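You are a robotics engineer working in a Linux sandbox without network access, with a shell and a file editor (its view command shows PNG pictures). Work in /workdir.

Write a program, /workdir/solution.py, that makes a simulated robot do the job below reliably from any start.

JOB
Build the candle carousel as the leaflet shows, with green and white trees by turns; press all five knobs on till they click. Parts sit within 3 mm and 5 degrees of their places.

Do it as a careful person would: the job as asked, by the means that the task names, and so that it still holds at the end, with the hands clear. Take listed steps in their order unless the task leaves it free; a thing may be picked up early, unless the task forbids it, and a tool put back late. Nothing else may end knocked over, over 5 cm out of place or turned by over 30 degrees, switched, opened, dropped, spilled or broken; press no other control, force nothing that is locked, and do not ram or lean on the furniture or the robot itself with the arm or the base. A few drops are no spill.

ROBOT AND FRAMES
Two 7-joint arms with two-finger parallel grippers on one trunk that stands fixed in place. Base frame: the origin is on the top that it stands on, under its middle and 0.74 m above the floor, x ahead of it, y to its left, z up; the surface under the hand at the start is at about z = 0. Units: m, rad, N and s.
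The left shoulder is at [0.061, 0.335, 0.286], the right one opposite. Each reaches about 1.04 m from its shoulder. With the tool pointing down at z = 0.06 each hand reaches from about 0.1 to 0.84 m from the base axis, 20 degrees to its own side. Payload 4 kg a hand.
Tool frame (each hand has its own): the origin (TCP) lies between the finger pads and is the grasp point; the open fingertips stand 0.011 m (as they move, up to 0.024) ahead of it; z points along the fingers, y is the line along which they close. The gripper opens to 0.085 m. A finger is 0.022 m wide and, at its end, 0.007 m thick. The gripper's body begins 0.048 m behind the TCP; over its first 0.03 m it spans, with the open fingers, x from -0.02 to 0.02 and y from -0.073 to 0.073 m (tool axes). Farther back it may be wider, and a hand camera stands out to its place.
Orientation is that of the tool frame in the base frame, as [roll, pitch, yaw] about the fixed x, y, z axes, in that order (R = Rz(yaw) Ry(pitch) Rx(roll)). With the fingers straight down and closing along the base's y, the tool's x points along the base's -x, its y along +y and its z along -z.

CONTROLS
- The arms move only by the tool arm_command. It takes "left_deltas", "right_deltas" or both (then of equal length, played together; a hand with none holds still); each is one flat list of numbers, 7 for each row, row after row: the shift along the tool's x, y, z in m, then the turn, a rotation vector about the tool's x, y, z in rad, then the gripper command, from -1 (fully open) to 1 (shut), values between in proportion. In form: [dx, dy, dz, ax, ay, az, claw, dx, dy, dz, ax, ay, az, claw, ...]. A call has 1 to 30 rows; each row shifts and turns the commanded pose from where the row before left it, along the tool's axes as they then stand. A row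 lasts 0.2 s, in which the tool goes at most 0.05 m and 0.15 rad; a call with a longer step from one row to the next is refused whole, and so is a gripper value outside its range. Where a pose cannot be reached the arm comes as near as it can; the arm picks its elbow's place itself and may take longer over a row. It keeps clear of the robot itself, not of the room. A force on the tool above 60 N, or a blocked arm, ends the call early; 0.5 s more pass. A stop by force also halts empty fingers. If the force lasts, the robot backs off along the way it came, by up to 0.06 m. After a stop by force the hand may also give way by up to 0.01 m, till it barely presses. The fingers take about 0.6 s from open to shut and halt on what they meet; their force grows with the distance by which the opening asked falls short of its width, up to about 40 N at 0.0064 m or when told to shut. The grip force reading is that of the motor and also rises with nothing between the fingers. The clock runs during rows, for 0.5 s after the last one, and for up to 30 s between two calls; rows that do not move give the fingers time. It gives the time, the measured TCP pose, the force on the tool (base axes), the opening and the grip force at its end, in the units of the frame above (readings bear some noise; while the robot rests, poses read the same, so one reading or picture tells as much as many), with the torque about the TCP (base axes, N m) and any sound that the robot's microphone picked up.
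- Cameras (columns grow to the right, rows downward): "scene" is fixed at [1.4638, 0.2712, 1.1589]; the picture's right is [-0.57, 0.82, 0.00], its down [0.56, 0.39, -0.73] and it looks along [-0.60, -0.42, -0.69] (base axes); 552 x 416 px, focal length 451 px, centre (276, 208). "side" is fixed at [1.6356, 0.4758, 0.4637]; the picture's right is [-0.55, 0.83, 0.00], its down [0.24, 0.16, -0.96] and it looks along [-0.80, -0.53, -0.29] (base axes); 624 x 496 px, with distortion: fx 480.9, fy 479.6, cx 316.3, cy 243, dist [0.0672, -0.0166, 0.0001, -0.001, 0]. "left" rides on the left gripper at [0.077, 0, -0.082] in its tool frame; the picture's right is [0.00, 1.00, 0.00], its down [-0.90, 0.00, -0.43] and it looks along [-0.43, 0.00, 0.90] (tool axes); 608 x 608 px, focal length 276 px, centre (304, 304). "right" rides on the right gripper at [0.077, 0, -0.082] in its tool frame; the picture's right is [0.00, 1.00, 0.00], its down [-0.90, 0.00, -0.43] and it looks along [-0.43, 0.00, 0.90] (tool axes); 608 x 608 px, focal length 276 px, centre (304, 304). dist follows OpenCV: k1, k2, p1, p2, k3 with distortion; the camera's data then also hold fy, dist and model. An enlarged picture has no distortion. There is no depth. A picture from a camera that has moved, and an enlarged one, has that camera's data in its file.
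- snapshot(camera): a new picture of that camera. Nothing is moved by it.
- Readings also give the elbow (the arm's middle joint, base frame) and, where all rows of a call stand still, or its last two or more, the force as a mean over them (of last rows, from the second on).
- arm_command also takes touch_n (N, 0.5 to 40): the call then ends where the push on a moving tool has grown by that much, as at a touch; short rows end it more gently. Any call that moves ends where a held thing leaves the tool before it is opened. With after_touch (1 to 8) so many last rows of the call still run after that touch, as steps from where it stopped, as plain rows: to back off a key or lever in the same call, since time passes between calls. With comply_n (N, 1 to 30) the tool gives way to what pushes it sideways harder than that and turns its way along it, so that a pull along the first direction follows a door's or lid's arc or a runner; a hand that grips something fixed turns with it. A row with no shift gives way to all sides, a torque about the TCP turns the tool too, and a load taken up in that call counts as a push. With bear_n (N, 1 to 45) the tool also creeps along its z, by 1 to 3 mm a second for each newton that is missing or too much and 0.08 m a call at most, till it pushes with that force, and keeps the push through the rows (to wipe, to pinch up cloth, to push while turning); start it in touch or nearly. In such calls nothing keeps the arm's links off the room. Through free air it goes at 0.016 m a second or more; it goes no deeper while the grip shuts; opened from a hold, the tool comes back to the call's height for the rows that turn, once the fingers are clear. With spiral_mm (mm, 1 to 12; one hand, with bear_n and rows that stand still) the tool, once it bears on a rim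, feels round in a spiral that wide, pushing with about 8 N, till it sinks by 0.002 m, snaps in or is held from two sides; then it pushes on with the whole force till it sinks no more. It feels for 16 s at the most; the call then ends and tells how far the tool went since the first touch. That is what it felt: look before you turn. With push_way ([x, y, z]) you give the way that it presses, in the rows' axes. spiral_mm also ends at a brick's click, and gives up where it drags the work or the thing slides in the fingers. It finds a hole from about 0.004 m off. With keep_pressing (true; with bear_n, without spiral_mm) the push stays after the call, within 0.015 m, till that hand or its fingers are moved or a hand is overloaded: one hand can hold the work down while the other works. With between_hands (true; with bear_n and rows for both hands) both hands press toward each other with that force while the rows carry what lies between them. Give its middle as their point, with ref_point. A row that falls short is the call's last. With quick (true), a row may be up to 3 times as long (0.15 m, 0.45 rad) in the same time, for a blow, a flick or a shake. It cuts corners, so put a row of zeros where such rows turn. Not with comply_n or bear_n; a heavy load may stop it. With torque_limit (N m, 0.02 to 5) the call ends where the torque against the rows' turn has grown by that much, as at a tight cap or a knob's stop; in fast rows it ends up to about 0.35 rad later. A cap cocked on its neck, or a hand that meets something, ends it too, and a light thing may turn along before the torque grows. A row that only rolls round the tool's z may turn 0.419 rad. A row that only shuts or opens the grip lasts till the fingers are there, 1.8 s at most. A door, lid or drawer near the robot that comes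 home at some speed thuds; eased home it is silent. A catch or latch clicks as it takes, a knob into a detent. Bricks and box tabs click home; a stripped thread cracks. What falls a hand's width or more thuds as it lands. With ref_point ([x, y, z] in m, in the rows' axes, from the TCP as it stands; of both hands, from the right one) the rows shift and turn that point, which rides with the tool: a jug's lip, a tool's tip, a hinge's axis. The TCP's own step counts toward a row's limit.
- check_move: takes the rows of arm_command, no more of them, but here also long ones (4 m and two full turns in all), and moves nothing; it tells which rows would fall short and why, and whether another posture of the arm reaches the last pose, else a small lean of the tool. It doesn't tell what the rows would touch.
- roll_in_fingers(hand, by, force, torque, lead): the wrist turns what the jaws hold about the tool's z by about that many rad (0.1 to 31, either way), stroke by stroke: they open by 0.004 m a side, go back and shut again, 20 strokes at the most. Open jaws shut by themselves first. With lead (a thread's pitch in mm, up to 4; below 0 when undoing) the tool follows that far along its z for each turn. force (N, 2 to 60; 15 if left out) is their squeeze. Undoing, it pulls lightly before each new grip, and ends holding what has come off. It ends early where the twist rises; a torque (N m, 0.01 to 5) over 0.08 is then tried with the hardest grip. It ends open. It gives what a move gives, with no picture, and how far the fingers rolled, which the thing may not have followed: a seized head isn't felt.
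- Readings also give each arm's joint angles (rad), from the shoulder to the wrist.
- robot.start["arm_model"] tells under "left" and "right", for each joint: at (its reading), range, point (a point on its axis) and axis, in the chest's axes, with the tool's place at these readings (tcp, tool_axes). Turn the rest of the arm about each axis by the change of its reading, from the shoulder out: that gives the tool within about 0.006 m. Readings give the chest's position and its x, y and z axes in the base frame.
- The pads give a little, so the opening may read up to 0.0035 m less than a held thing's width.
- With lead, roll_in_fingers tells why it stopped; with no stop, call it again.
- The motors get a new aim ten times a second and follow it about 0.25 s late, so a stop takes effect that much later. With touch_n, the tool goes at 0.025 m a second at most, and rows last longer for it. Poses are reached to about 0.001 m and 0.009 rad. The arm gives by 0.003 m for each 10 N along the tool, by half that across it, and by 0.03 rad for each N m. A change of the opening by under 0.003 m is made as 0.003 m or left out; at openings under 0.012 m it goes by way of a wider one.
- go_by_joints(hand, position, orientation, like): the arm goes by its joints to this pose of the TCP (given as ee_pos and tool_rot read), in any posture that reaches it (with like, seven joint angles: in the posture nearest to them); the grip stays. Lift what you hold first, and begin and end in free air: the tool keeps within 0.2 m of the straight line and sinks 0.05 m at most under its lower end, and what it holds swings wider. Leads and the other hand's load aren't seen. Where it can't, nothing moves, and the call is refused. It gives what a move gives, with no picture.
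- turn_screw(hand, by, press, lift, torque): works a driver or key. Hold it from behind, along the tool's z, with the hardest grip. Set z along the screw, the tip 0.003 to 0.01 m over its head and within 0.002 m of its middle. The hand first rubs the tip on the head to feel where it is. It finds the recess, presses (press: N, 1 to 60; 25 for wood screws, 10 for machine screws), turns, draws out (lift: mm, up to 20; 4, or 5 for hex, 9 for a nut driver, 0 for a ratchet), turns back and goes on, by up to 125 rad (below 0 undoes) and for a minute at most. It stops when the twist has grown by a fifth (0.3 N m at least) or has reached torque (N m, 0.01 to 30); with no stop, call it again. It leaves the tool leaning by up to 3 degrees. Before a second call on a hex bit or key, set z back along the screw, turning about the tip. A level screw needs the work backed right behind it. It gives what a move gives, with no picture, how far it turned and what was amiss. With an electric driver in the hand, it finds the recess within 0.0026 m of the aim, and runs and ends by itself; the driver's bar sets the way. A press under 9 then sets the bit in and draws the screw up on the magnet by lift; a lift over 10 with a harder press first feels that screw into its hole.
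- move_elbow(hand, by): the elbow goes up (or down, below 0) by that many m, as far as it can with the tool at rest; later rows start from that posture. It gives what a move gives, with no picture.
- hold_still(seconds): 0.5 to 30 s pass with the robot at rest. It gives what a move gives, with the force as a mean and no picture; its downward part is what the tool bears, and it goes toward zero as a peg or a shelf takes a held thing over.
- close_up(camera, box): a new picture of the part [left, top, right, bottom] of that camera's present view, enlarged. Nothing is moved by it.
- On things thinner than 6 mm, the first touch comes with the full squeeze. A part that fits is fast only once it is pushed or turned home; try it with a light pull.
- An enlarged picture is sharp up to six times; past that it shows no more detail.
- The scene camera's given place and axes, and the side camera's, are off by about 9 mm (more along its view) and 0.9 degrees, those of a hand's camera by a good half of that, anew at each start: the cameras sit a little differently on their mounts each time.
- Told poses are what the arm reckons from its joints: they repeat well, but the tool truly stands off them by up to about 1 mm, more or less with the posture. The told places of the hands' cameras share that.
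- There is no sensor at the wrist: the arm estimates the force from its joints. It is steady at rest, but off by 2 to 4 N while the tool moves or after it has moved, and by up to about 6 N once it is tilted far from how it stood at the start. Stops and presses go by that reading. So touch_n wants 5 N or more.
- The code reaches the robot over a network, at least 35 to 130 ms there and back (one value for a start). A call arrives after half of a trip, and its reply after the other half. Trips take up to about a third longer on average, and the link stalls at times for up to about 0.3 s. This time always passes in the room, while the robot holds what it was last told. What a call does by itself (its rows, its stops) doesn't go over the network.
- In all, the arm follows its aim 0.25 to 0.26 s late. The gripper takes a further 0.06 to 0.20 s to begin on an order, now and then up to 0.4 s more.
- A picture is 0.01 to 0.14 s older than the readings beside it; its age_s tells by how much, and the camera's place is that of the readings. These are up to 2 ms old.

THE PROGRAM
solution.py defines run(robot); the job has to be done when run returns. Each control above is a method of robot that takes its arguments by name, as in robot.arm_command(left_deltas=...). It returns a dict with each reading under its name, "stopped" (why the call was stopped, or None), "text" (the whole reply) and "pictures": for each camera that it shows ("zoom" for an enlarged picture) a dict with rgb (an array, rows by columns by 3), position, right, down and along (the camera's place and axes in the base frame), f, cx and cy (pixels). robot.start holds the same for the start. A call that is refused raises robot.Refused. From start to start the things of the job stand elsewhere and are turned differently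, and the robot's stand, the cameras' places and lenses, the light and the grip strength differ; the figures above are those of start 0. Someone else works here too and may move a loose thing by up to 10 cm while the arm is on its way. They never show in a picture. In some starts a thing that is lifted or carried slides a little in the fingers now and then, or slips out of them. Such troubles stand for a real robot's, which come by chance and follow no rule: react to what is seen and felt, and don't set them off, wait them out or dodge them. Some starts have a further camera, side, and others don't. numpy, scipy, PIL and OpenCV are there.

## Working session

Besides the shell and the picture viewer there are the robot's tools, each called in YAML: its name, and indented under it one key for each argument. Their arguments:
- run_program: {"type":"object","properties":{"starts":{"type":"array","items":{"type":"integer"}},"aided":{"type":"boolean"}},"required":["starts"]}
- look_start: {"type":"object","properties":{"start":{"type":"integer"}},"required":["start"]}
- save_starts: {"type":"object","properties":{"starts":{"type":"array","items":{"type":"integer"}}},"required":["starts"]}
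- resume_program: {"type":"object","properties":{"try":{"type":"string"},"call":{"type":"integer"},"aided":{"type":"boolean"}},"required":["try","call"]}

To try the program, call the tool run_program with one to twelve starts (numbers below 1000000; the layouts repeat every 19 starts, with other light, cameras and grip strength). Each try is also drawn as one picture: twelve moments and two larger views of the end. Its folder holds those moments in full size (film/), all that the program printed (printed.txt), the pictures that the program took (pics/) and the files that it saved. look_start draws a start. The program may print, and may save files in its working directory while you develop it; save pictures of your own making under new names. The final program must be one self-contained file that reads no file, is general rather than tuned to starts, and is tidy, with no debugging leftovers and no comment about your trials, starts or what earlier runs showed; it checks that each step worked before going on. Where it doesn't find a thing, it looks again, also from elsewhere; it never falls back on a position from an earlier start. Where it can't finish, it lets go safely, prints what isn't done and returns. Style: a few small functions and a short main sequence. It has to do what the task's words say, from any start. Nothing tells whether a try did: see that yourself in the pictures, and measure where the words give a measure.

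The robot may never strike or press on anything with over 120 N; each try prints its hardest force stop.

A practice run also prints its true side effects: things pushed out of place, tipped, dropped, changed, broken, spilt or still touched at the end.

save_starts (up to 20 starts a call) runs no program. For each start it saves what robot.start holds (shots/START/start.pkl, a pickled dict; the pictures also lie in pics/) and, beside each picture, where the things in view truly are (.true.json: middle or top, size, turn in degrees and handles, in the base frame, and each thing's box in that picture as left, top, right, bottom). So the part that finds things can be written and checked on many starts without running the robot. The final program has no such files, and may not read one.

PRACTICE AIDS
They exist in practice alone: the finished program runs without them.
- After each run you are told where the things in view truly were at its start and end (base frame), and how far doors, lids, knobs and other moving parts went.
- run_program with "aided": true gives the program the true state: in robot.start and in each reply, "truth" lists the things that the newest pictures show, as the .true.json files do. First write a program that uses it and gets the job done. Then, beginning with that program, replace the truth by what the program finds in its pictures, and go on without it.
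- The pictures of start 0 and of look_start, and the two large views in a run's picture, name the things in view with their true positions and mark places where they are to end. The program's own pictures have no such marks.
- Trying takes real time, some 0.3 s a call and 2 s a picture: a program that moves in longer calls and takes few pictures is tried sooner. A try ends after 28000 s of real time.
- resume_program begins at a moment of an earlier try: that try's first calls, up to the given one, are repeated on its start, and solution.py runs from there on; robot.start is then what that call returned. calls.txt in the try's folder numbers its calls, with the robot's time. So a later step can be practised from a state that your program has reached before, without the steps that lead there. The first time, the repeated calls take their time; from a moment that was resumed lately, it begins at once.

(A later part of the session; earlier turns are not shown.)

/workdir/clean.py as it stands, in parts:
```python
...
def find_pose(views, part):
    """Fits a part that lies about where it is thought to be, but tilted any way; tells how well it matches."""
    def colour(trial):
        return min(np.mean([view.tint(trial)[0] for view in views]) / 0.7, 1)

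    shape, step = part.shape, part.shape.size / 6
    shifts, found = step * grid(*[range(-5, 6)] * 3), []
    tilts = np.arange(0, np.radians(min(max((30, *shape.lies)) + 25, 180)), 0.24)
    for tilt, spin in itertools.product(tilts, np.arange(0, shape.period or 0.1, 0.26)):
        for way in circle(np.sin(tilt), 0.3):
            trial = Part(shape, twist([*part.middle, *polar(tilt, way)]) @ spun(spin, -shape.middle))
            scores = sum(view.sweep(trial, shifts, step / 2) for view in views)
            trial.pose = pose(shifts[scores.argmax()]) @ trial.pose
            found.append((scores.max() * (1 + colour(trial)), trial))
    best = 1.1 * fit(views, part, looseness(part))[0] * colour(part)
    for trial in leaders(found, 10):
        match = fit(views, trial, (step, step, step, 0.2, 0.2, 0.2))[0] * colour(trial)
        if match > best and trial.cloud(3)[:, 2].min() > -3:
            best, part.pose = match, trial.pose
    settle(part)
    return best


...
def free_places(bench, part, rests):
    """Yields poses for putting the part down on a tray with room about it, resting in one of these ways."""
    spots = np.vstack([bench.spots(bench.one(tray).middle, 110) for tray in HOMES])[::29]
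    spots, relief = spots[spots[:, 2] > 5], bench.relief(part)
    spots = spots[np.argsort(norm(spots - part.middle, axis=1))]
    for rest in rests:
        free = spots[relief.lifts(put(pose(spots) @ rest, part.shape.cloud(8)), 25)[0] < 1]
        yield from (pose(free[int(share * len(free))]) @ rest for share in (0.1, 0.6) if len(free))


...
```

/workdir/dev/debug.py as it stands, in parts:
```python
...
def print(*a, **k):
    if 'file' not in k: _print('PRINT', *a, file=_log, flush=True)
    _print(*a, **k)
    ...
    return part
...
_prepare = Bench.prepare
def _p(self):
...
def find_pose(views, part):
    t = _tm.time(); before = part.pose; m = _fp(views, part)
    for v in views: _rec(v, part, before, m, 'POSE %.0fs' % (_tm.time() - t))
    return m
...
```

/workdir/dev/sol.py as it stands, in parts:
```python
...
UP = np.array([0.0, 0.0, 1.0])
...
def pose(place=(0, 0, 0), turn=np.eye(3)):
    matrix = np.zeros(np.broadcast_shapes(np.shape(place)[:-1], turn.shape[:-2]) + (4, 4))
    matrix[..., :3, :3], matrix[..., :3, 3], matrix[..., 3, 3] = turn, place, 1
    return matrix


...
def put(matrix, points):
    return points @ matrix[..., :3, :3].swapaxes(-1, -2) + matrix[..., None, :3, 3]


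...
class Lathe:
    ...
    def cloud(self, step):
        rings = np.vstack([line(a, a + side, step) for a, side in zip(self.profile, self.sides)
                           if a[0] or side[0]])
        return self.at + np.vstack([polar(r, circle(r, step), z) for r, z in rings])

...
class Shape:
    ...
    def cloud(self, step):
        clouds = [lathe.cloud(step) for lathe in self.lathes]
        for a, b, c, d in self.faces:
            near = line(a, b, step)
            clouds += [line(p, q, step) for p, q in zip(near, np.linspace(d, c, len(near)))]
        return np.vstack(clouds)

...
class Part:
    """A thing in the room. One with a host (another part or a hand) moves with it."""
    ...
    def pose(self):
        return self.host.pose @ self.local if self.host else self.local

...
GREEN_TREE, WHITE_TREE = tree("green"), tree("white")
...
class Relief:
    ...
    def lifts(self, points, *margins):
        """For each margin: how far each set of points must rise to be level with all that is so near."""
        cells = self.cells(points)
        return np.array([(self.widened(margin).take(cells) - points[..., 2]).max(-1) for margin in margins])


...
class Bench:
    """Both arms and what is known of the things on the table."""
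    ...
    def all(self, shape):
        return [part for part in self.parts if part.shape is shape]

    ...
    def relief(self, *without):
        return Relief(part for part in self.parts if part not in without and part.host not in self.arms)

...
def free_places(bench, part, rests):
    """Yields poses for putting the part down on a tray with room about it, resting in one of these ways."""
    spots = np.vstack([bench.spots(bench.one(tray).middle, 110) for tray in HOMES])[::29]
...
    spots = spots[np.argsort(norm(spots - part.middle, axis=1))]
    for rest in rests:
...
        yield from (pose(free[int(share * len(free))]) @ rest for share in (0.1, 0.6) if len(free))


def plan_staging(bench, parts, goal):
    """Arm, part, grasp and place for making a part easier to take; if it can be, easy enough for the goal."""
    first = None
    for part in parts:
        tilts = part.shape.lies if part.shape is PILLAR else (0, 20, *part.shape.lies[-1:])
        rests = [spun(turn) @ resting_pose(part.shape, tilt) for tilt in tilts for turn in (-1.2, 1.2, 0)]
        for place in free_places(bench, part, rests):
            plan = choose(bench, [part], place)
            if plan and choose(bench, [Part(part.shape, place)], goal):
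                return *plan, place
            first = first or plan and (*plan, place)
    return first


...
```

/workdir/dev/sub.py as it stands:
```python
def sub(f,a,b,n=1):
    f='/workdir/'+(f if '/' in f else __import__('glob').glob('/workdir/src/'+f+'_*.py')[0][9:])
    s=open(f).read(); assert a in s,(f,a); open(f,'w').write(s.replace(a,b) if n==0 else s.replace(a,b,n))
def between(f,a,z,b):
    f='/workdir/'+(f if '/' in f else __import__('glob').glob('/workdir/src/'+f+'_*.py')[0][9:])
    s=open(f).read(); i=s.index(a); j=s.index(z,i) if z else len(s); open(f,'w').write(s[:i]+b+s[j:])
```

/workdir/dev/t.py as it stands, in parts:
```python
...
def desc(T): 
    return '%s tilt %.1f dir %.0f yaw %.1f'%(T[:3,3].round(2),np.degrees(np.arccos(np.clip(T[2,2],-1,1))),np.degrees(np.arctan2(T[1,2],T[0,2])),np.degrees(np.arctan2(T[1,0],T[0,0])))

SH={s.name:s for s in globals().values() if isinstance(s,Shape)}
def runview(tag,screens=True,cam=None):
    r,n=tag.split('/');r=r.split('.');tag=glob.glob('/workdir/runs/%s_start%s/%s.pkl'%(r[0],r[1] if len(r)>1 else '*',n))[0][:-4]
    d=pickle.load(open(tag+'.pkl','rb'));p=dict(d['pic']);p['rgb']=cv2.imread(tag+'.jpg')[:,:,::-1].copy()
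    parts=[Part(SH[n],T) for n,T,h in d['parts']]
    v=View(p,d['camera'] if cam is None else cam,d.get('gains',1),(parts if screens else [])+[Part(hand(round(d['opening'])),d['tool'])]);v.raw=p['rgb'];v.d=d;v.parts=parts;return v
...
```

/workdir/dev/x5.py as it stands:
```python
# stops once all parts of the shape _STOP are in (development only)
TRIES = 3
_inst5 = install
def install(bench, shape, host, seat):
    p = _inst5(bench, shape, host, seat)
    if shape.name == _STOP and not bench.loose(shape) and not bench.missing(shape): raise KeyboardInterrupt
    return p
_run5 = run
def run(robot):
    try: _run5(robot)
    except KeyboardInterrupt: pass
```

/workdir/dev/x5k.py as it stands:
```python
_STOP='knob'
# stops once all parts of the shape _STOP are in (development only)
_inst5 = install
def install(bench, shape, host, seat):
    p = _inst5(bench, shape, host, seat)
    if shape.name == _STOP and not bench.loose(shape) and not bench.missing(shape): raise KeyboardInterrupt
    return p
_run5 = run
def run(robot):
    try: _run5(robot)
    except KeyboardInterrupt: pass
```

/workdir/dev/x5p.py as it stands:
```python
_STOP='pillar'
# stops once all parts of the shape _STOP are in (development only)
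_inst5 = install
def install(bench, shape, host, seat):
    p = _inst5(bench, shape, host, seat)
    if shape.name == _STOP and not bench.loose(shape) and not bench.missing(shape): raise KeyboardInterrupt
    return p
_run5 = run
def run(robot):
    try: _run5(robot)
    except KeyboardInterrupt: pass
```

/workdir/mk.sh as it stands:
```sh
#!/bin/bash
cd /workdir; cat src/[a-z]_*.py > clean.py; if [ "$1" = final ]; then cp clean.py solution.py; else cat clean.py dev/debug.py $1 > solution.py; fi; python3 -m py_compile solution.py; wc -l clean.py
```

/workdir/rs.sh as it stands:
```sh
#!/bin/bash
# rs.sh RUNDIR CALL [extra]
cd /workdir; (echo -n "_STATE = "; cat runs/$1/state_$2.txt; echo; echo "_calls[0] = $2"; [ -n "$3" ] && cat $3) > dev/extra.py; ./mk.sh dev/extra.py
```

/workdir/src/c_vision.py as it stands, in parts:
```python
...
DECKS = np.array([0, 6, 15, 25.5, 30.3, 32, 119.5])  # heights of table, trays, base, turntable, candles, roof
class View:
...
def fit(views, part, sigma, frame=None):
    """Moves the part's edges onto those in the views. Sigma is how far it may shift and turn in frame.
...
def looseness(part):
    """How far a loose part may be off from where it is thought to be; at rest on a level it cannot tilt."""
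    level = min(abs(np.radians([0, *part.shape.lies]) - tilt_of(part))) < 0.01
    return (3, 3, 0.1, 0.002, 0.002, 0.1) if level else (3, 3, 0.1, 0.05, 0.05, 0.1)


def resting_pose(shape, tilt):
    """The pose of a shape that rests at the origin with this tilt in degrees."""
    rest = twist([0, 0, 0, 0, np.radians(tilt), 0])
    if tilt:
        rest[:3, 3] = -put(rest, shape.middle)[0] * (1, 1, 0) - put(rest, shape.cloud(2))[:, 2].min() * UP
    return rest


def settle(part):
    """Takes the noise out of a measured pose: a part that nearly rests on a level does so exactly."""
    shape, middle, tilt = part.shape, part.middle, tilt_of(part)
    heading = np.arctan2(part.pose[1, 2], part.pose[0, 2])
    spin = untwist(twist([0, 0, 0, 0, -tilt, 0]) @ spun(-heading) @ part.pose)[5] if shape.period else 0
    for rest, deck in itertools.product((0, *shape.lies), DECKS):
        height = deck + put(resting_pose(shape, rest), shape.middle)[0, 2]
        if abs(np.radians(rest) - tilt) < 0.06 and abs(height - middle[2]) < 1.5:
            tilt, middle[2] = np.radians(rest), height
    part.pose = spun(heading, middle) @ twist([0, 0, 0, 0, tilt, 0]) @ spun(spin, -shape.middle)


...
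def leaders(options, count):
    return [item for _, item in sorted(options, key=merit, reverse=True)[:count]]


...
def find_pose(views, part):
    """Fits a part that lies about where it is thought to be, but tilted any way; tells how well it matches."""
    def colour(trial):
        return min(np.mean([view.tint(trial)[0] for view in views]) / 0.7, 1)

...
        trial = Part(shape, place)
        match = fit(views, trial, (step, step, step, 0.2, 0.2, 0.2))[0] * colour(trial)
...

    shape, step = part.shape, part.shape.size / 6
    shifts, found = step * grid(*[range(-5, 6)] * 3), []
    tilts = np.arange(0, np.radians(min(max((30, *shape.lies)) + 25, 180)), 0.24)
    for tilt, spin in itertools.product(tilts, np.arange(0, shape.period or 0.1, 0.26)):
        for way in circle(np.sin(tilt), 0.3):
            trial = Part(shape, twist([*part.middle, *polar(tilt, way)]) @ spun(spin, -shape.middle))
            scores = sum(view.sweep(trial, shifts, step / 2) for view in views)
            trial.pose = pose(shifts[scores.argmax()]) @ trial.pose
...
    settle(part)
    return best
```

resume_program:
  try: "029_start40"
  call: 947
  aided: true

```text
start 40: the program ran to its end; ended at 2720 s after 358 calls; force stops 0; side effects: none; picture: runs/030_start40/film.png
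truly, at the start (base frame, m): carousel base middle [0.609, 0.055, 0.017], turned 90.0 degrees; carousel turntable middle [0.545, 0.273, 0.084], turned 0.0 degrees; wooden tree middle [0.607, -0.305, 0.033], turned 0.0 degrees; carousel pillar middle [0.54, -0.305, 0.063], turned 0.0 degrees; carousel candle middle [0.74, -0.305, 0.015], turned 0.0 degrees; wooden tree middle [0.607, -0.172, 0.033], turned 0.0 degrees; carousel pillar middle [0.54, -0.238, 0.063], turned 0.0 degrees; carousel candle middle [0.74, -0.238, 0.015], turned 0.0 degrees; wooden tree middle [0.579, -0.25, 0.033], turned -129.0 degrees; carousel pillar middle [0.54, -0.172, 0.063], turned 0.0 degrees; carousel candle middle [0.74, -0.172, 0.015], turned 0.0 degrees; wooden tree middle [0.607, -0.105, 0.033], turned 0.0 degrees; carousel pillar middle [0.54, -0.105, 0.063], turned 0.0 degrees; carousel candle middle [0.74, -0.105, 0.015], turned 0.0 degrees; carousel roof middle [0.554, 0.427, 0.016], turned 90.0 degrees; carousel fan middle [0.69, 0.31, 0.018], turned 0.0 degrees
truly, at the end (base frame, m): carousel base middle [0.609, 0.055, 0.017], turned 90.0 degrees; carousel turntable middle [0.608, 0.055, 0.097], turned -180.0 degrees; wooden tree middle [0.576, 0.055, 0.053], turned 135.0 degrees; carousel pillar middle [0.654, 0.01, 0.073], turned -134.0 degrees; carousel candle middle [0.609, -0.023, 0.025], turned 10.0 degrees; wooden tree middle [0.608, 0.021, 0.053], turned -151.0 degrees; carousel pillar middle [0.564, 0.1, 0.073], turned 36.0 degrees; carousel candle middle [0.531, 0.056, 0.025], turned 37.0 degrees; wooden tree middle [0.642, 0.054, 0.053], turned -168.0 degrees; carousel pillar middle [0.654, 0.099, 0.073], turned -60.0 degrees; carousel candle middle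 [0.687, 0.054, 0.025], turned -15.0 degrees; wooden tree middle [0.608, 0.088, 0.053], turned 31.0 degrees; carousel pillar middle [0.564, 0.011, 0.073], turned 176.0 degrees; carousel candle middle [0.61, 0.133, 0.025], turned -55.0 degrees; carousel roof middle [0.609, 0.055, 0.123], turned 0.0 degrees; carousel fan middle [0.69, 0.31, 0.018], turned 0.0 degrees
the fingers did not get hold of the turntable
the fingers did not get hold of the turntable
the fingers did not get hold of the turntable
the fingers did not get hold of the turntable
the fingers did not get hold of the turntable
the fingers did not get hold of the turntable
stopped, as a step went amiss 6 times
not done: 1 x fan
not done: 1 x top knob
not done: 1 x knob
```

```bash
cd /workdir; ./lq 030 40 CHOOSE "by reach_around|by lower" | sed -E 's/ F \[[^]]*\]//; s/ ez [0-9]*//' | cut -c1-170; ./rs.sh 029_start41 748 dev/x5k.py
```

```text
1463 clean.py
```

resume_program:
  try: "029_start41"
  call: 770
  aided: true

```text
start 41: the program ran to its end; ended at 2289 s after 377 calls; force stops 0; side effects: none; picture: runs/031_start41/film.png
truly, at the start (base frame, m): carousel base middle [0.563, 0.072, 0.017], turned 82.0 degrees; carousel turntable middle [0.495, 0.273, 0.084], turned 0.0 degrees; wooden tree middle [0.557, -0.305, 0.033], turned 0.0 degrees; carousel pillar middle [0.49, -0.305, 0.063], turned 0.0 degrees; carousel candle middle [0.69, -0.305, 0.015], turned 0.0 degrees; wooden tree middle [0.552, -0.15, 0.033], turned 149.0 degrees; carousel pillar middle [0.49, -0.238, 0.063], turned 0.0 degrees; carousel candle middle [0.69, -0.238, 0.015], turned 0.0 degrees; wooden tree middle [0.545, -0.214, 0.033], turned 33.0 degrees; carousel pillar middle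 [0.49, -0.172, 0.063], turned 0.0 degrees; carousel candle middle [0.69, -0.172, 0.015], turned 0.0 degrees; wooden tree middle [0.557, -0.105, 0.033], turned 0.0 degrees; carousel pillar middle [0.49, -0.105, 0.063], turned 0.0 degrees; carousel candle middle [0.69, -0.105, 0.015], turned 0.0 degrees; carousel roof middle [0.504, 0.427, 0.016], turned 90.0 degrees; carousel fan middle [0.64, 0.31, 0.018], turned 0.0 degrees
truly, at the end (base frame, m): carousel base middle [0.563, 0.072, 0.017], turned 82.0 degrees; carousel turntable middle [0.563, 0.072, 0.097], turned -98.0 degrees; wooden tree middle [0.559, 0.04, 0.053], turned -128.0 degrees; carousel pillar middle [0.614, 0.11, 0.073], turned 112.0 degrees; carousel candle middle [0.641, 0.061, 0.025], turned -2.0 degrees; wooden tree middle [0.53, 0.077, 0.053], turned -39.0 degrees; carousel pillar middle [0.602, 0.021, 0.073], turned -69.0 degrees; carousel candle middle [0.553, -0.006, 0.025], turned -139.0 degrees; wooden tree middle [0.567, 0.105, 0.053], turned 130.0 degrees; carousel pillar middle [0.513, 0.034, 0.073], turned 82.0 degrees; carousel candle middle [0.486, 0.082, 0.025], turned 73.0 degrees; wooden tree middle [0.596, 0.068, 0.053], turned -82.0 degrees; carousel pillar middle [0.525, 0.123, 0.073], turned 82.0 degrees; carousel candle middle [0.575, 0.149, 0.025], turned -1.0 degrees; carousel roof middle [0.564, 0.072, 0.123], turned 81.0 degrees; carousel fan middle [0.639, 0.31, 0.018], turned 0.0 degrees
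the fingers did not get hold of the turntable
the fingers did not get hold of the turntable
the fingers did not get hold of the turntable
the fingers did not get hold of the turntable
the fingers did not get hold of the turntable
the fingers did not get hold of the turntable
stopped, as a step went amiss 6 times
not done: 1 x fan
not done: 1 x top knob
not done: 1 x knob
```

```bash
cd /workdir; ./lq 031 41 CHOOSE "by reach_around|by lower" | sed -E 's/ F \[[^]]*\]//; s/ ez [0-9]*//' | cut -c1-170; ./rs.sh 029_start43 736 dev/x5p.py
```

```text
1463 clean.py
```

resume_program:
  try: "029_start43"
  call: 736
  aided: true

```text
start 43: the program ran to its end; ended at 5570 s after 1672 calls; force stops 0; side effects: none; picture: runs/032_start43/film.png
truly, at the start (base frame, m): carousel base middle [0.619, -0.019, 0.017], turned -89.0 degrees; carousel turntable middle [0.545, 0.173, 0.084], turned 0.0 degrees; wooden tree middle [0.585, -0.412, 0.033], turned -3.0 degrees; carousel pillar middle [0.518, -0.408, 0.063], turned -3.0 degrees; carousel candle middle [0.718, -0.42, 0.015], turned -3.0 degrees; wooden tree middle [0.579, -0.269, 0.033], turned 166.0 degrees; carousel pillar middle [0.522, -0.341, 0.063], turned -3.0 degrees; carousel candle middle [0.722, -0.354, 0.015], turned -3.0 degrees; wooden tree middle [0.591, -0.319, 0.033], turned -139.0 degrees; carousel pillar middle [0.526, -0.275, 0.063], turned -3.0 degrees; carousel candle middle [0.726, -0.287, 0.015], turned -3.0 degrees; wooden tree middle [0.607, -0.198, 0.033], turned 122.0 degrees; carousel pillar middle [0.53, -0.208, 0.063], turned -3.0 degrees; carousel candle middle [0.73, -0.22, 0.015], turned -3.0 degrees; carousel roof middle [0.554, 0.327, 0.016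], turned 90.0 degrees; carousel fan middle [0.69, 0.21, 0.018], turned 0.0 degrees
truly, at the end (base frame, m): carousel base middle [0.619, -0.019, 0.017], turned -89.0 degrees; carousel turntable middle [0.619, -0.019, 0.097], turned -173.0 degrees; wooden tree middle [0.651, -0.014, 0.053], turned -28.0 degrees; carousel pillar middle [0.575, -0.064, 0.073], turned -3.0 degrees; carousel candle middle [0.718, -0.42, 0.015], turned -3.0 degrees; wooden tree middle [0.623, -0.051, 0.053], turned 68.0 degrees; carousel pillar middle [0.575, 0.025, 0.073], turned -4.0 degrees; carousel candle middle [0.722, -0.353, 0.015], turned -3.0 degrees; wooden tree middle [0.586, -0.024, 0.053], turned 95.0 degrees; carousel pillar middle [0.662, 0.037, 0.074], turned -46.0 degrees; carousel candle middle [0.726, -0.287, 0.015], turned -3.0 degrees; wooden tree middle [0.56, 0.077, 0.009], turned -67.0 degrees; carousel pillar middle [0.655, -0.041, 0.066], turned -170.0 degrees; carousel candle middle [0.73, -0.22, 0.015], turned -3.0 degrees; carousel roof middle [0.554, 0.327, 0.016], turned 90.0 degrees; carousel fan middle [0.689, 0.208, 0.018], turned -9.0 degrees
the pillar is not where it was
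the pillar slipped out of the fingers
the pillar is not where it was put
the pillar does not go into its place
the pillar is not where it was put
the pillar does not sit in its place
no pillar is to be seen
no pillar is to be seen
stopped, as a step went amiss 6 times
not done: 1 x roof
not done: 1 x fan
not done: 1 x top knob
not done: 4 x candle
not done: 1 x pillar
not done: 4 x knob
```

```bash
cd /workdir; ./lq 032 43 CHOOSE "by reach_around|by lower" | sed -E 's/ F \[[^]]*\]//; s/ ez [0-9]*//' | cut -c1-170
```

```text
CHOOSE pillar goal [575.1 -64.4 17.5] tilt 0 dir -81 (right [566.2 -68.2 8.6] tilt 25.4 dir 33 grasp [594.4 -50 103.6] [32.8 0 4.6]) 0.4s
 r t2342 1 [470.3 -430.3 369.8] [0 -0.2 0.3] err [0.1 0.1 -0.1] w 24.8 by reach_around
v061 right by reach_around zoom 2.2 real 3010 MB 387
PRINT the pillar is not where it was
 POSE v066 top knob m 0.52 tint 1.00 [694.4 325 18.4] tilt 112 dir 112 
 POSE v070 pillar m 0.38 tint 1.00 [517.6 -407.6 7.5] tilt 0.5 dir -9 TRUE err [0 0.4 0] tilt 0
 POSE v074 pillar m 0.26 tint 1.00 [565.9 -68 10.9] tilt 26.1 dir 34 TRUE err [11.2 -78.4 -12.3] tilt 0
 POSE v077 pillar m 0.28 tint 1.00 [566 -67.6 8.9] tilt 26.1 dir 30 TRUE err [12.1 -79.2 -14.3] tilt 0
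 POSE v081 pillar m 0.30 tint 1.00 [716.2 19.8 20.2] tilt 69.2 dir -165 TRUE err [2.1 -0.6 6.9] tilt 77
CHOOSE RESCUE (left [716.2 19.8 20.2] tilt 69.2 dir -165 grasp [699.1 15.3 47.9] [0 0 0] [738 223 34]) 0.8s
 l t2616 1 [656.6 -25.4 194] [-97.7 0 0.1] err [0 0 -0.2] w 25.1 by reach_around
v084 left by reach_around zoom 2.1 real 3383 MB 400
 l t2625 3 [699 14.6 70.7] [0.2 0.4 0.4] err [-0.2 -0.2 0.5] w 25.1 by reach_around
 l t2627 8 {touch_n: 6} [699.5 14.4 48.4] [0.2 0 0.8] err [0.3 -0.4 0.1] w 25.1 by lower
 l t2628 1 [699.9 14.3 49.4] [0.3 0 0.8] err [0.4 -0.1 1] w 14.9 by reach_around
 l t2638 4 {touch_n: 6} [722.2 217.3 75.2] [13.2 4.7 1] err [-0.4 0.3 0.2] w 14.9 by lower
 l t2640 12 {touch_n: 6} [722.8 216.8 62.5] [13.2 4.7 1] err [0.2 -0.2 0] w 14.9 by lower
 POSE v085 pillar m 0.43 tint 1.00 [716.7 189.6 33.6] tilt 102.2 dir 179 TRUE err [-0.5 0 -0.2] tilt 102
CHOOSE pillar goal [656.1 263.5 37.6] tilt 90 dir -69 (left [716.7 189.6 33.6] tilt 102.2 dir 179 grasp [646.8 191.4 43] [-1.5 0 -2.8]) 1.9s
CHOOSE pillar goal [664.1 271.5 37.6] tilt 90 dir -69 (left [716.7 189.6 33.6] tilt 102.2 dir 179 grasp [646.8 191.4 43] [-1.5 0 -2.8]) 1.9s
CHOOSE pillar goal [668.1 150 37.6] tilt 90 dir 69 (left [716.7 189.6 33.6] tilt 102.2 dir 179 grasp [646.8 191.4 43] [-1.5 0 -2.8]) 1.9s
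CHOOSE pillar goal [632.7 201.7 37.6] tilt 90 dir 0 (left [716.7 189.6 33.6] tilt 102.2 dir 179 grasp [648.9 191.3 43.8] [-1.5 0 -7.8]) 2.0s
 l t2690 1 [693.9 178.8 177.8] [-80 -0.2 -0.1] err [0 0 0] w 24.8 by reach_around
v088 left by reach_around zoom 1.8 real 3508 MB 400
 l t2696 3 [646.4 190.8 49.8] [-1.4 0.3 -2.5] err [-0.3 -0.3 -0.1] w 24.8 by reach_around
 l t2698 5 {touch_n: 6} [646.6 190.7 42.9] [-0.9 -0.2 -2.7] err [-0.1 -0.4 0] w 24.8 by lower
 l t2699 1 [646.7 190.6 43] [-0.9 -0.2 -2.7] err [0.1 -0.1 0.1] w 14.9 by reach_around
 SLIP at [653.5 153.2 95.2] [20.4 -0.5 -4.7] stopped in row 4 (left hand): the held thing left the tool; the commanded pose is now the measured one
PRINT the pillar slipped out of the fingers
 POSE v093 top knob m 0.51 tint 1.00 [694.3 325 18.4] tilt 112 dir 112 
 POSE v097 pillar m 0.37 tint 1.00 [518.1 -407.6 6] tilt 0 dir 0 TRUE err [0.1 0.4 -1.5] tilt 0
 POSE v101 pillar m 0.52 tint 1.00 [679.4 226.7 29.5] tilt 99.6 dir -132 TRUE err [-0.4 0.2 0.3] tilt 99
CHOOSE pillar goal [575.1 -63.8 17.5] tilt 0 dir -82 (right [518.1 -408.1 6] tilt 0 dir 158 grasp [518.1 -408.1 88] [0 0 0]) 2.3s
 r t2880 1 [470.4 -429.6 369.5] [-0.3 0.1 -0.1] err [0 0 0] w 24.8 by reach_around
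v104 right by reach_around zoom 1.9 real 3780 MB 406
 r t2900 3 [517.2 -407.5 94.5] [0.3 0.2 -0.1] err [-0.1 0.5 -0.5] w 24.8 by reach_around
 r t2901 5 {touch_n: 6} [517.4 -408 88.6] [-0.2 -0.2 0.3] err [0.1 0 0.6] w 24.8 by lower
 r t2902 1 [517.4 -408 88.6] [-0.2 -0.2 0.3] err [0 0 0] w 14.9 by reach_around
 r t2917 13 {touch_n: 6} [575 -63.7 99.1] [0.6 -0.3 -0.2] err [0.1 0.4 -0.2] w 14.9 by lower
DONE pillar call 1285 TRUE err [-0.5 -0.1 0] tilt 0
CHOOSE pillar goal [631.5 248.9 38] tilt 90 dir -69 (left [679.4 226.7 29.5] tilt 99.6 dir -132 grasp [616.4 157.5 38.4] [-132.3 0 -24.6]) 2.0s
CHOOSE pillar goal [667.5 272.9 37.6] tilt 90 dir -69 (left [679.4 226.7 29.5] tilt 99.6 dir -132 grasp [616.4 157.5 38.4] [-132.3 0 -24.6]) 2.
CHOOSE pillar goal [611.5 121.4 32.7] tilt 90 dir 69 (left [679.4 226.7 29.5] tilt 99.6 dir -132 grasp [616.4 157.5 38.4] [-132.3 0 -24.6]) 1.9s
CHOOSE pillar goal [541.5 141.4 13.5] tilt 90 dir 69 (left [679.4 226.7 29.5] tilt 99.6 dir -132 grasp [616.4 157.5 38.4] [-132.3 0 -24.6]) 1.9s
 l t2943 1 [471 430.4 369.4] [0.1 -0.3 -0.1] err [0.7 -0.5 -0.1] w 24.8 by reach_around
v107 left by reach_around zoom 2.1 real 3892 MB 406
 l t2965 3 [615.4 156.4 45.5] [-132.5 0.2 -24.6] err [-0.5 -0.4 -0.2] w 24.8 by reach_around
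 l t2966 5 {touch_n: 6} [616.1 157.1 38.3] [-132.5 -0.2 -24.1] err [0.2 0.3 -0.4] w 24.8 by lower
 l t2967 1 [616.3 157.2 38.9] [-132.2 -0.2 -23.7] err [0.2 0.1 0.6] w 14.3 by reach_around
 l t2976 4 {touch_n: 6} [664.5 164.9 74.2] [-68.8 -0.1 -14.8] err [0.2 0.1 -0.3] w 14.3 by lower
 l t2979 12 {touch_n: 6} [665 165 62.1] [-68.8 -0.1 -14.8] err [0.7 0.2 0.1] w 14.3 by lower
 POSE v108 pillar m 0.14 tint 0.69 [618.1 266.4 9.7] tilt 79.6 dir -36 TRUE err [11.5 35.6 -5.3] tilt 89
PRINT the pillar is not where it was put
 POSE v115 top knob m 0.51 tint 1.00 [694.4 324.9 18.4] tilt 112 dir 112 
 POSE v120 pillar m 0.52 tint 1.00 [630.4 250.3 23.8] tilt 89.3 dir -68 TRUE err [0.5 0 -0.5] tilt 89
CHOOSE pillar goal [631.5 237.3 39.2] tilt 90 dir -69 (left [630.4 250.3 23.8] tilt 89.3 dir -68 grasp [664.8 166.5 46.2] [-67.7 0 -14.3]) 1.3
CHOOSE pillar goal [611.5 283.3 37.9] tilt 90 dir -69 (left [630.4 250.3 23.8] tilt 89.3 dir -68 grasp [664.8 166.5 46.2] [-67.7 0 -14.3]) 1.3
CHOOSE pillar goal [637.5 133.8 39.6] tilt 90 dir 69 (left [630.4 250.3 23.8] tilt 89.3 dir -68 grasp [664.8 166.5 46.2] [-67.7 0 -14.3]) 1.2s
CHOOSE pillar goal [663.6 -63.3 17.5] tilt 0 dir -97 (left [637.5 133.8 39.6] tilt 90 dir 69 grasp [673.7 227 55.4] [-111.2 0 55]) 2.1s
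 l t3160 1 [656.7 168.4 137.2] [-81.7 0 0.2] err [-0.5 -0.1 -0.3] w 25.1 by reach_around
v123 left by reach_around zoom 2.1 real 4181 MB 408
 l t3166 3 [664.5 166.5 55.3] [-67.9 -0.1 -14.4] err [0 -0.3 -0.4] w 25.1 by reach_around
 l t3167 5 {touch_n: 6} [664.5 166.2 46.6] [-67.4 0 -14.3] err [0 -0.6 0.3] w 25.1 by lower
 l t3168 1 [664.5 166.2 46.6] [-67.4 0 -14.3] err [0 0 0] w 14.9 by reach_around
 l t3177 4 {touch_n: 6} [671.1 218.8 73.1] [68.9 0.4 -15.3] err [0.5 -0.2 -0.1] w 14.9 by lower
 l t3180 12 {touch_n: 6} [670.4 219.3 61.1] [68.6 0.1 -15.1] err [-0.2 0.3 0.4] w 14.9 by lower
 POSE v124 pillar m 0.34 tint 1.00 [667.7 232.1 20.7] tilt 85.8 dir -101 TRUE err [-0.7 -5.2 -0.1] tilt 92
CHOOSE pillar goal [663.6 -63.3 17.5] tilt 0 dir -97 (right [667.7 232.1 20.7] tilt 85.8 dir -101 grasp [651.7 148.8 46.4] [-100.8 0 -25.8]) 2.
 r t3209 1 [470.7 -429.7 369.2] [-0.3 0 -0.1] err [0.1 0.3 0] w 24.8 by reach_around
v127 right by reach_around zoom 2 real 4267 MB 408
 r t3231 3 [650.3 149.8 52.8] [-101.2 0 -27.9] err [-0.2 0.7 0.4] w 24.8 by reach_around
 r t3232 5 {touch_n: 6} [651.1 149.1 45] [-101.2 0 -27.9] err [0.6 0 -0.4] w 24.8 by lower
 r t3233 1 [651.1 149.2 45.2] [-101.2 0.4 -27.6] err [0 0.1 0.2] w 14.9 by reach_around
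 r t3259 13 {touch_n: 6} [669.1 -82 106] [106.1 0.2 59.9] err [0.1 0.2 3.2] w 14.9 by lower
 r t3269 13 {touch_n: 6} [669.2 -82.1 106.2] [105.4 0 59.6] err [0.1 -0.1 3.5] w 14.9 by lower
 r t3300 13 {touch_n: 6} [668.4 -78.7 105.8] [105.4 0.3 60.4] err [0.8 0 3.2] w 14.9 by lower
PRINT the pillar does not go into its place
 r t3331 4 {touch_n: 6} [650.6 150.1 58] [-100.9 -0.5 -26.9] err [-0.4 -0.4 0.1] w 14.9 by lower
 r t3334 12 {touch_n: 6} [650.8 150.8 45.3] [-101 -0.9 -27.1] err [-0.2 0.3 -0.1] w 14.9 by lower
 POSE v138 top knob m 0.41 tint 1.00 [694.3 324.9 18.4] tilt 112 dir 112 
 POSE v143 pillar m 0.47 tint 1.00 [647.3 129.6 27] tilt 91.8 dir 79 TRUE err [0.7 0.1 0.3] tilt 92
CHOOSE RESCUE (left [647.3 129.6 27] tilt 91.8 dir 79 grasp [656.1 175.4 43.5] [79.2 0 0] [652 147 43]) 0.9s
 l t3510 1 [662 153.6 146.5] [-83 -0.1 -0.2] err [0.1 0 0.1] w 25.7 by reach_around
v146 left by reach_around zoom 1.8 real 4722 MB 408
 l t3519 3 [656 175 50.8] [79.4 0 1.1] err [0.1 -0.5 0.4] w 25.7 by reach_around
 l t3520 5 {touch_n: 6} [655.9 176.3 43.4] [79.4 0 1.1] err [0 0.8 0] w 25.7 by lower
 l t3522 1 [655.9 176.3 43.4] [78.9 0 1.1] err [0 0 0] w 14.9 by reach_around
 l t3527 4 {touch_n: 6} [661.3 193.5 70.7] [78.9 0.3 0.3] err [0.5 0 -0.5] w 14.9 by lower
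 l t3530 11 {touch_n: 6} [660.4 193.6 59.3] [79.4 0.3 0.3] err [-0.4 0.1 0.6] w 14.9 by lower
 POSE v147 pillar m 0.20 tint 1.00 [697 189.7 13.5] tilt 90 dir 96 TRUE err [26.4 44.9 -11.5] tilt 92
PRINT the pillar is not where it was put
 POSE v154 top knob m 0.46 tint 1.00 [694.3 324.9 18.4] tilt 112 dir 112 
 POSE v159 pillar m 0.49 tint 1.00 [656.6 145.9 26.7] tilt 91.7 dir 81 TRUE err [0.5 0.7 0.1] tilt 92
CHOOSE RESCUE (left [656.6 145.9 26.7] tilt 91.7 dir 81 grasp [672.9 246.9 44.7] [80.8 0 0] [667 154 40]) 0.8s
 l t3713 1 [671 170.5 136.9] [-81.2 -0.3 0.1] err [-0.1 0.8 -0.6] w 25.1 by reach_around
v162 left by reach_around zoom 2.1 real 4974 MB 408
 l t3722 3 [672.7 246.9 51.6] [80.7 0.1 0.8] err [-0.5 -0.2 -0.5] w 25.1 by reach_around
 l t3723 5 {touch_n: 6} [673.9 246.9 45.6] [80.7 0 0.3] err [0.7 -0.2 0.5] w 25.1 by lower
 l t3724 1 [673.9 246.9 45.6] [80.7 0 0.3] err [0 0 0] w 14.9 by reach_around
 l t3729 4 {touch_n: 6} [683.7 255.4 71.2] [80.7 0.2 -0.1] err [0.4 0 0.3] w 14.9 by lower
 l t3732 12 {touch_n: 6} [684 255.6 58.5] [81.2 -0.3 -0.4] err [0.7 0.2 0.1] w 14.9 by lower
 POSE v163 pillar m 0.31 tint 1.00 [679.4 260.9 20.6] tilt 83.9 dir -102 TRUE err [0.1 -4.1 1.4] tilt 92
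CHOOSE pillar goal [663.9 -63 17.5] tilt 0 dir -85 (right [679.4 260.9 20.6] tilt 83.9 dir -102 grasp [660.3 169.6 46.9] [-101.8 0 -23.9]) 2.0s
 r t3762 1 [469.6 -430.2 370] [-0.4 0 -0.2] err [0 0 -0.1] w 25.1 by reach_around
v166 right by reach_around zoom 2.1 real 5050 MB 408
 r t3783 3 [658.7 170.3 52.8] [-102.6 0 -25.8] err [0.1 0.6 0] w 25.1 by reach_around
 r t3785 5 {touch_n: 6} [659 169.1 45.4] [-102.6 0 -25.8] err [0.4 -0.6 -0.4] w 25.1 by lower
 r t3786 1 [659 169.5 45.8] [-103 0.3 -25.5] err [0 0.4 0.4] w 14.9 by reach_around
 r t3811 13 {touch_n: 6} [668.8 -79.1 115.2] [106.5 0.1 60.4] err [0.4 -0.1 1.9] w 14.9 by lower
PRINT the pillar does not sit in its place
 POSE v177 top knob m 0.52 tint 1.00 [694.3 324.9 18.4] tilt 112 dir 112 
 POSE v182 pillar m 0.19 tint 0.79 [667.7 -66.3 4.2] tilt 14.3 dir 124 TRUE err [5 -13.9 -8.1] tilt 150
 POSE v185 pillar m 0.26 tint 1.00 [668 -67.3 37.7] tilt 39.3 dir 115 TRUE err [-1.9 5.5 14.7] tilt 150
 POSE v189 pillar m 0.15 tint 1.00 [570.9 21.3 4.6] tilt 58.1 dir -76 TRUE err [7.1 39.5 -39.1] tilt 0
 POSE v193 pillar m 0.19 tint 0.75 [672.5 130.5 13.1] tilt 70 dir 69 TRUE err [29.5 142.1 -41.9] tilt 12
 POSE v197 pillar m 0.10 tint 1.00 [421.3 -345.7 0] tilt 0 dir 0 TRUE err [-153.7 -281.7 -17.5] tilt 0
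 POSE v201 pillar m 0.23 tint 1.00 [559.3 -3.7 68.1] tilt 27 dir 7 TRUE err [9.3 -25.4 44.6] tilt 0
 POSE v205 pillar m 0.18 tint 0.65 [634 162.5 11] tilt 67.8 dir 41 TRUE err [10.6 159.3 -42.1] tilt 12
 POSE v209 pillar m 0.13 tint 0.67 [832.4 -264.3 7.9] tilt 74.3 dir 156 TRUE err [128.4 -202 -43] tilt 150
 POSE v212 pillar m 0.26 tint 1.00 [573.4 -61.8 7.4] tilt 15.2 dir 24 TRUE err [11.8 8 -12] tilt 0
 POSE v216 pillar m 0.23 tint 0.86 [711.8 218.5 28.3] tilt 100.4 dir -146 TRUE err [4.6 150.9 -55.8] tilt 12
 POSE v220 pillar m 0.12 tint 1.00 [340.1 -639.6 13.4] tilt 68.3 dir -19 TRUE err [-186 -592 -39] tilt 0
 POSE v224 pillar m 0.17 tint 0.62 [681.1 118.6 7.9] tilt 75.8 dir 86 TRUE err [22.9 135.3 -52.4] tilt 12
 POSE v228 pillar m 0.25 tint 1.00 [646 278.7 7.9] tilt 84.7 dir -62 TRUE err [9.7 192.8 -61] tilt 12
 POSE v232 pillar m 0.16 tint 1.00 [670.2 -57.3 39] tilt 108.4 dir -151 TRUE err [-30.9 -41.9 -44.5] tilt 150
 POSE v236 pillar m 0.09 tint 1.00 [559.8 -61.5 15] tilt 0 dir 0 TRUE err [-15.2 2.5 -2.5] tilt 0
 POSE v240 pillar m 0.15 tint 0.83 [702.6 207.8 31.5] tilt 105.9 dir 138 TRUE err [0.9 206.5 -57.7] tilt 12
 POSE v244 pillar m 0.11 tint 0.69 [491.3 -432.6 4.3] tilt 82.7 dir -174 TRUE err [-138.5 -374.2 -61.6] tilt 0
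PRINT no pillar is to be seen
 POSE v251 top knob m 0.45 tint 1.00 [694.6 324.9 18.4] tilt 112 dir 112 
 POSE v255 pillar m 0.11 tint 0.67 [523.6 -400.6 7.5] tilt 90 dir -121 TRUE err [-80.3 -384 -65.5] tilt 0
 POSE v259 pillar m 0.12 tint 0.63 [593.7 -69.6 74.5] tilt 54.1 dir 81 TRUE err [25.6 38.8 34.1] tilt 0
 POSE v263 pillar m 0.23 tint 0.62 [670.7 133 2.4] tilt 69.6 dir 68 TRUE err [28.5 144.1 -52.2] tilt 12
 POSE v267 pillar m 0.17 tint 0.84 [411.4 -248.7 36.3] tilt 107.8 dir -104 TRUE err [-176.6 -235.9 -53.7] tilt 0
 POSE v275 pillar m 0.19 tint 0.56 [680.2 133 6.3] tilt 54.7 dir 76 TRUE err [29.1 140 -35.6] tilt 12
 POSE v279 pillar m 0.11 tint 1.00 [778.4 -171.2 7.5] tilt 90 dir -94 TRUE err [120 -185.6 -58.5] tilt 150
 POSE v287 pillar m 0.16 tint 1.00 [584.8 90.1 40.8] tilt 108.2 dir -74 TRUE err [24.1 14.4 -49.6] tilt 0
 POSE v291 pillar m 0.12 tint 1.00 [340.3 -639.9 14] tilt 67.8 dir -19 TRUE err [-186.1 -592.5 -38] tilt 0
 POSE v295 pillar m 0.17 tint 0.67 [637.7 269.6 6.3] tilt 72.2 dir -46 TRUE err [12.3 194.5 -50.7] tilt 12
 POSE v299 pillar m 0.21 tint 1.00 [708 286.8 9.8] tilt 84.7 dir -107 TRUE err [29.5 197.1 -59.1] tilt 12
 POSE v303 pillar m 0.16 tint 1.00 [670.3 -57.6 40.3] tilt 108.8 dir -150 TRUE err [-30.4 -42.6 -43.5] tilt 150
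 POSE v307 pillar m 0.17 tint 1.00 [555.6 82.7 11.9] tilt 93.6 dir -74 TRUE err [-4 4.5 -64.5] tilt 0
 POSE v311 pillar m 0.20 tint 0.80 [713.3 205.5 25.8] tilt 98.5 dir 172 TRUE err [-3 176.2 -56.4] tilt 12
 POSE v315 pillar m 0.12 tint 1.00 [387.6 -355.1 31.5] tilt 24.4 dir -91 TRUE err [-187.6 -314.1 9.1] tilt 0
PRINT no pillar is to be seen
PRINT stopped as a step went amiss 6 times
PRINT not done: 1 x roof
PRINT not done: 1 x fan
PRINT not done: 1 x top knob
PRINT not done: 4 x candle
PRINT not done: 1 x pillar
PRINT not done: 4 x knob
```

```bash
cd /workdir; PYTHONPATH=dev python3 - <<'EOF'
from sub import *
sub('dev/debug.py','''_prepare = Bench.prepare''','''_swing = swing
def swing(bench, *a):
    if not (_STATE and sum(p.host is not None for s in (GREEN_TREE, WHITE_TREE) for p in bench.all(s)) == 4): _swing(bench, *a)
_prepare = Bench.prepare''')
sub('dev/x5.py','''_inst5 = install''','''TRIES = 3
_inst5 = install''')
between('g','''    spots, relief = spots[spots[:, 2] > 5]''','''def plan_staging''','''    spots, relief = spots[abs(spots[:, 2] - DECKS[1]) < 1], bench.relief(part)
    spots = spots[np.argsort(norm(spots - part.middle, axis=1))]
    for rest in rests:
        roomy, narrow = relief.lifts(put(pose(spots) @ rest, part.shape.cloud(8)), 25, 10) < 1
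        free = spots[roomy if roomy.any() else narrow]
        yield from (pose(free[int(share * len(free))]) @ rest for share in (0.1, 0.6) if len(free))


''')
between('c','''    best = 1.1 * fit(views, part''','''    settle(part)''','''    options = [(1.1 * fit(views, part, looseness(part))[0] * colour(part), part.pose)]
    options += [refined(place) for place in leaders(found, 16)]
    if shape.lies:  # it may lie end for end
        over = max(options, key=merit)[1] @ resting_pose(shape, 180)
        options += [refined(over @ pose(slide * step * UP)) for slide in (-1, 0, 1)]
    best, part.pose = max(options, key=merit)
''')
sub('c','''found.append((scores.max() * (1 + colour(trial)), trial))''','''found.append((scores.max() * (1 + colour(trial)), trial.pose))''')
sub('c','''    shape, step = part.shape, part.shape.size / 6
''','''    def refined(place):
        trial = Part(shape, place)
        match = fit(views, trial, (step, step, step, 0.2, 0.2, 0.2))[0] * colour(trial)
        return match * (trial.cloud(3)[:, 2].min() > -3), trial.pose

    shape, step = part.shape, part.shape.size / 6
''')
EOF
cat > dev/s18.py <<'EOF'
from s3 import *
for t in sys.argv[1:]:
    r,n=t.split('/v');vs=[runview('%s/v%03d'%(r,int(n)+k)) for k in range(3)];n,B,T,m=vs[0].d['fits'][-1];p=Part(SH[n],B)
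    for v in vs: v.screens=[s for s in v.screens if not(s.shape is p.shape and norm(s.middle-p.middle)<1)]
    t0=time.time();m2=find_pose(vs,p);print(t,n,'old %.2f'%m,desc(T),'| new %.2f'%m2,desc(p.pose),'%.0fs'%(time.time()-t0),flush=True)
EOF
cd dev; timeout 300 python3 s18.py 032.43/v124 032.43/v163 032.43/v108 032.43/v147 032.43/v081 029.43/v162 029.43/v174 029.43/v182 029.43/v170 029.40/v163
```

```text
032.43/v124 pillar old 0.34 [667.67 232.13  20.74] tilt 85.8 dir -101 yaw -100.8 | new 0.48 [647.61 128.6   27.01] tilt 92.0 dir 79 yaw -100.8 7s
032.43/v163 pillar old 0.31 [679.41 260.89  20.58] tilt 83.9 dir -102 yaw -101.8 | new 0.49 [656.51 156.97  26.51] tilt 91.9 dir 77 yaw -102.7 6s
032.43/v108 pillar old 0.14 [618.08 266.35   9.68] tilt 79.6 dir -36 yaw -35.6 | new 0.52 [630.55 250.3   23.81] tilt 89.3 dir -68 yaw -67.7 6s
032.43/v147 pillar old 0.20 [697.04 189.69  13.5 ] tilt 90.0 dir 96 yaw 95.8 | new 0.51 [656.37 145.89  26.26] tilt 91.7 dir 81 yaw -99.3 7s
032.43/v081 pillar old 0.30 [716.22  19.82  20.22] tilt 69.2 dir -165 yaw -165.0 | new 0.45 [615.65  -5.35  45.08] tilt 103.2 dir 14 yaw -166.1 5s
029.43/v162 pillar old 0.25 [ 651.74 -103.63   33.  ] tilt 90.0 dir 104 yaw 103.5 | new 0.34 [628.72  -3.18  44.4 ] tilt 99.9 dir -77 yaw 102.5 5s
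029.43/v174 pillar old 0.24 [ 650.67 -101.44   33.  ] tilt 90.0 dir 103 yaw 103.0 | new 0.35 [628.19  -1.49  45.39] tilt 100.4 dir -78 yaw 102.4 5s
029.43/v182 pillar old 0.23 [669.38 -62.32  32.32] tilt 99.2 dir -174 yaw 5.6 | new 0.23 [669.44 -62.24  32.18] tilt 99.1 dir -174 yaw 5.7 7s
029.43/v170 pillar old 0.17 [657.72 -97.51  44.41] tilt 109.7 dir 156 yaw -23.9 | new 0.17 [657.68 -97.51  44.23] tilt 110.0 dir 156 yaw -24.0 7s
029.40/v163 knob old 0.46 [720.54 -56.96   7.94] tilt 81.2 dir -159 yaw -159.3 | new 0.46 [720.57 -56.98   7.95] tilt 81.3 dir -159 yaw -159.4 4s
```

```bash
cd /workdir; ls src; wc -l src/*.py; awk 'length>120' src/*.py; cat mk.sh; ls runs | tail -5
```

```text
a_geom.py
b_parts.py
c_vision.py
d_plan.py
e_arm.py
f_bench.py
g_work.py
  196 src/a_geom.py
  105 src/b_parts.py
  310 src/c_vision.py
  178 src/d_plan.py
  114 src/e_arm.py
  223 src/f_bench.py
  344 src/g_work.py
 1470 total
#!/bin/bash
cd /workdir; cat src/[a-z]_*.py > clean.py; if [ "$1" = final ]; then cp clean.py solution.py; else cat clean.py dev/debug.py $1 > solution.py; fi; python3 -m py_compile solution.py; wc -l clean.py
029_start44
029_start45
030_start40
031_start41
032_start43
```

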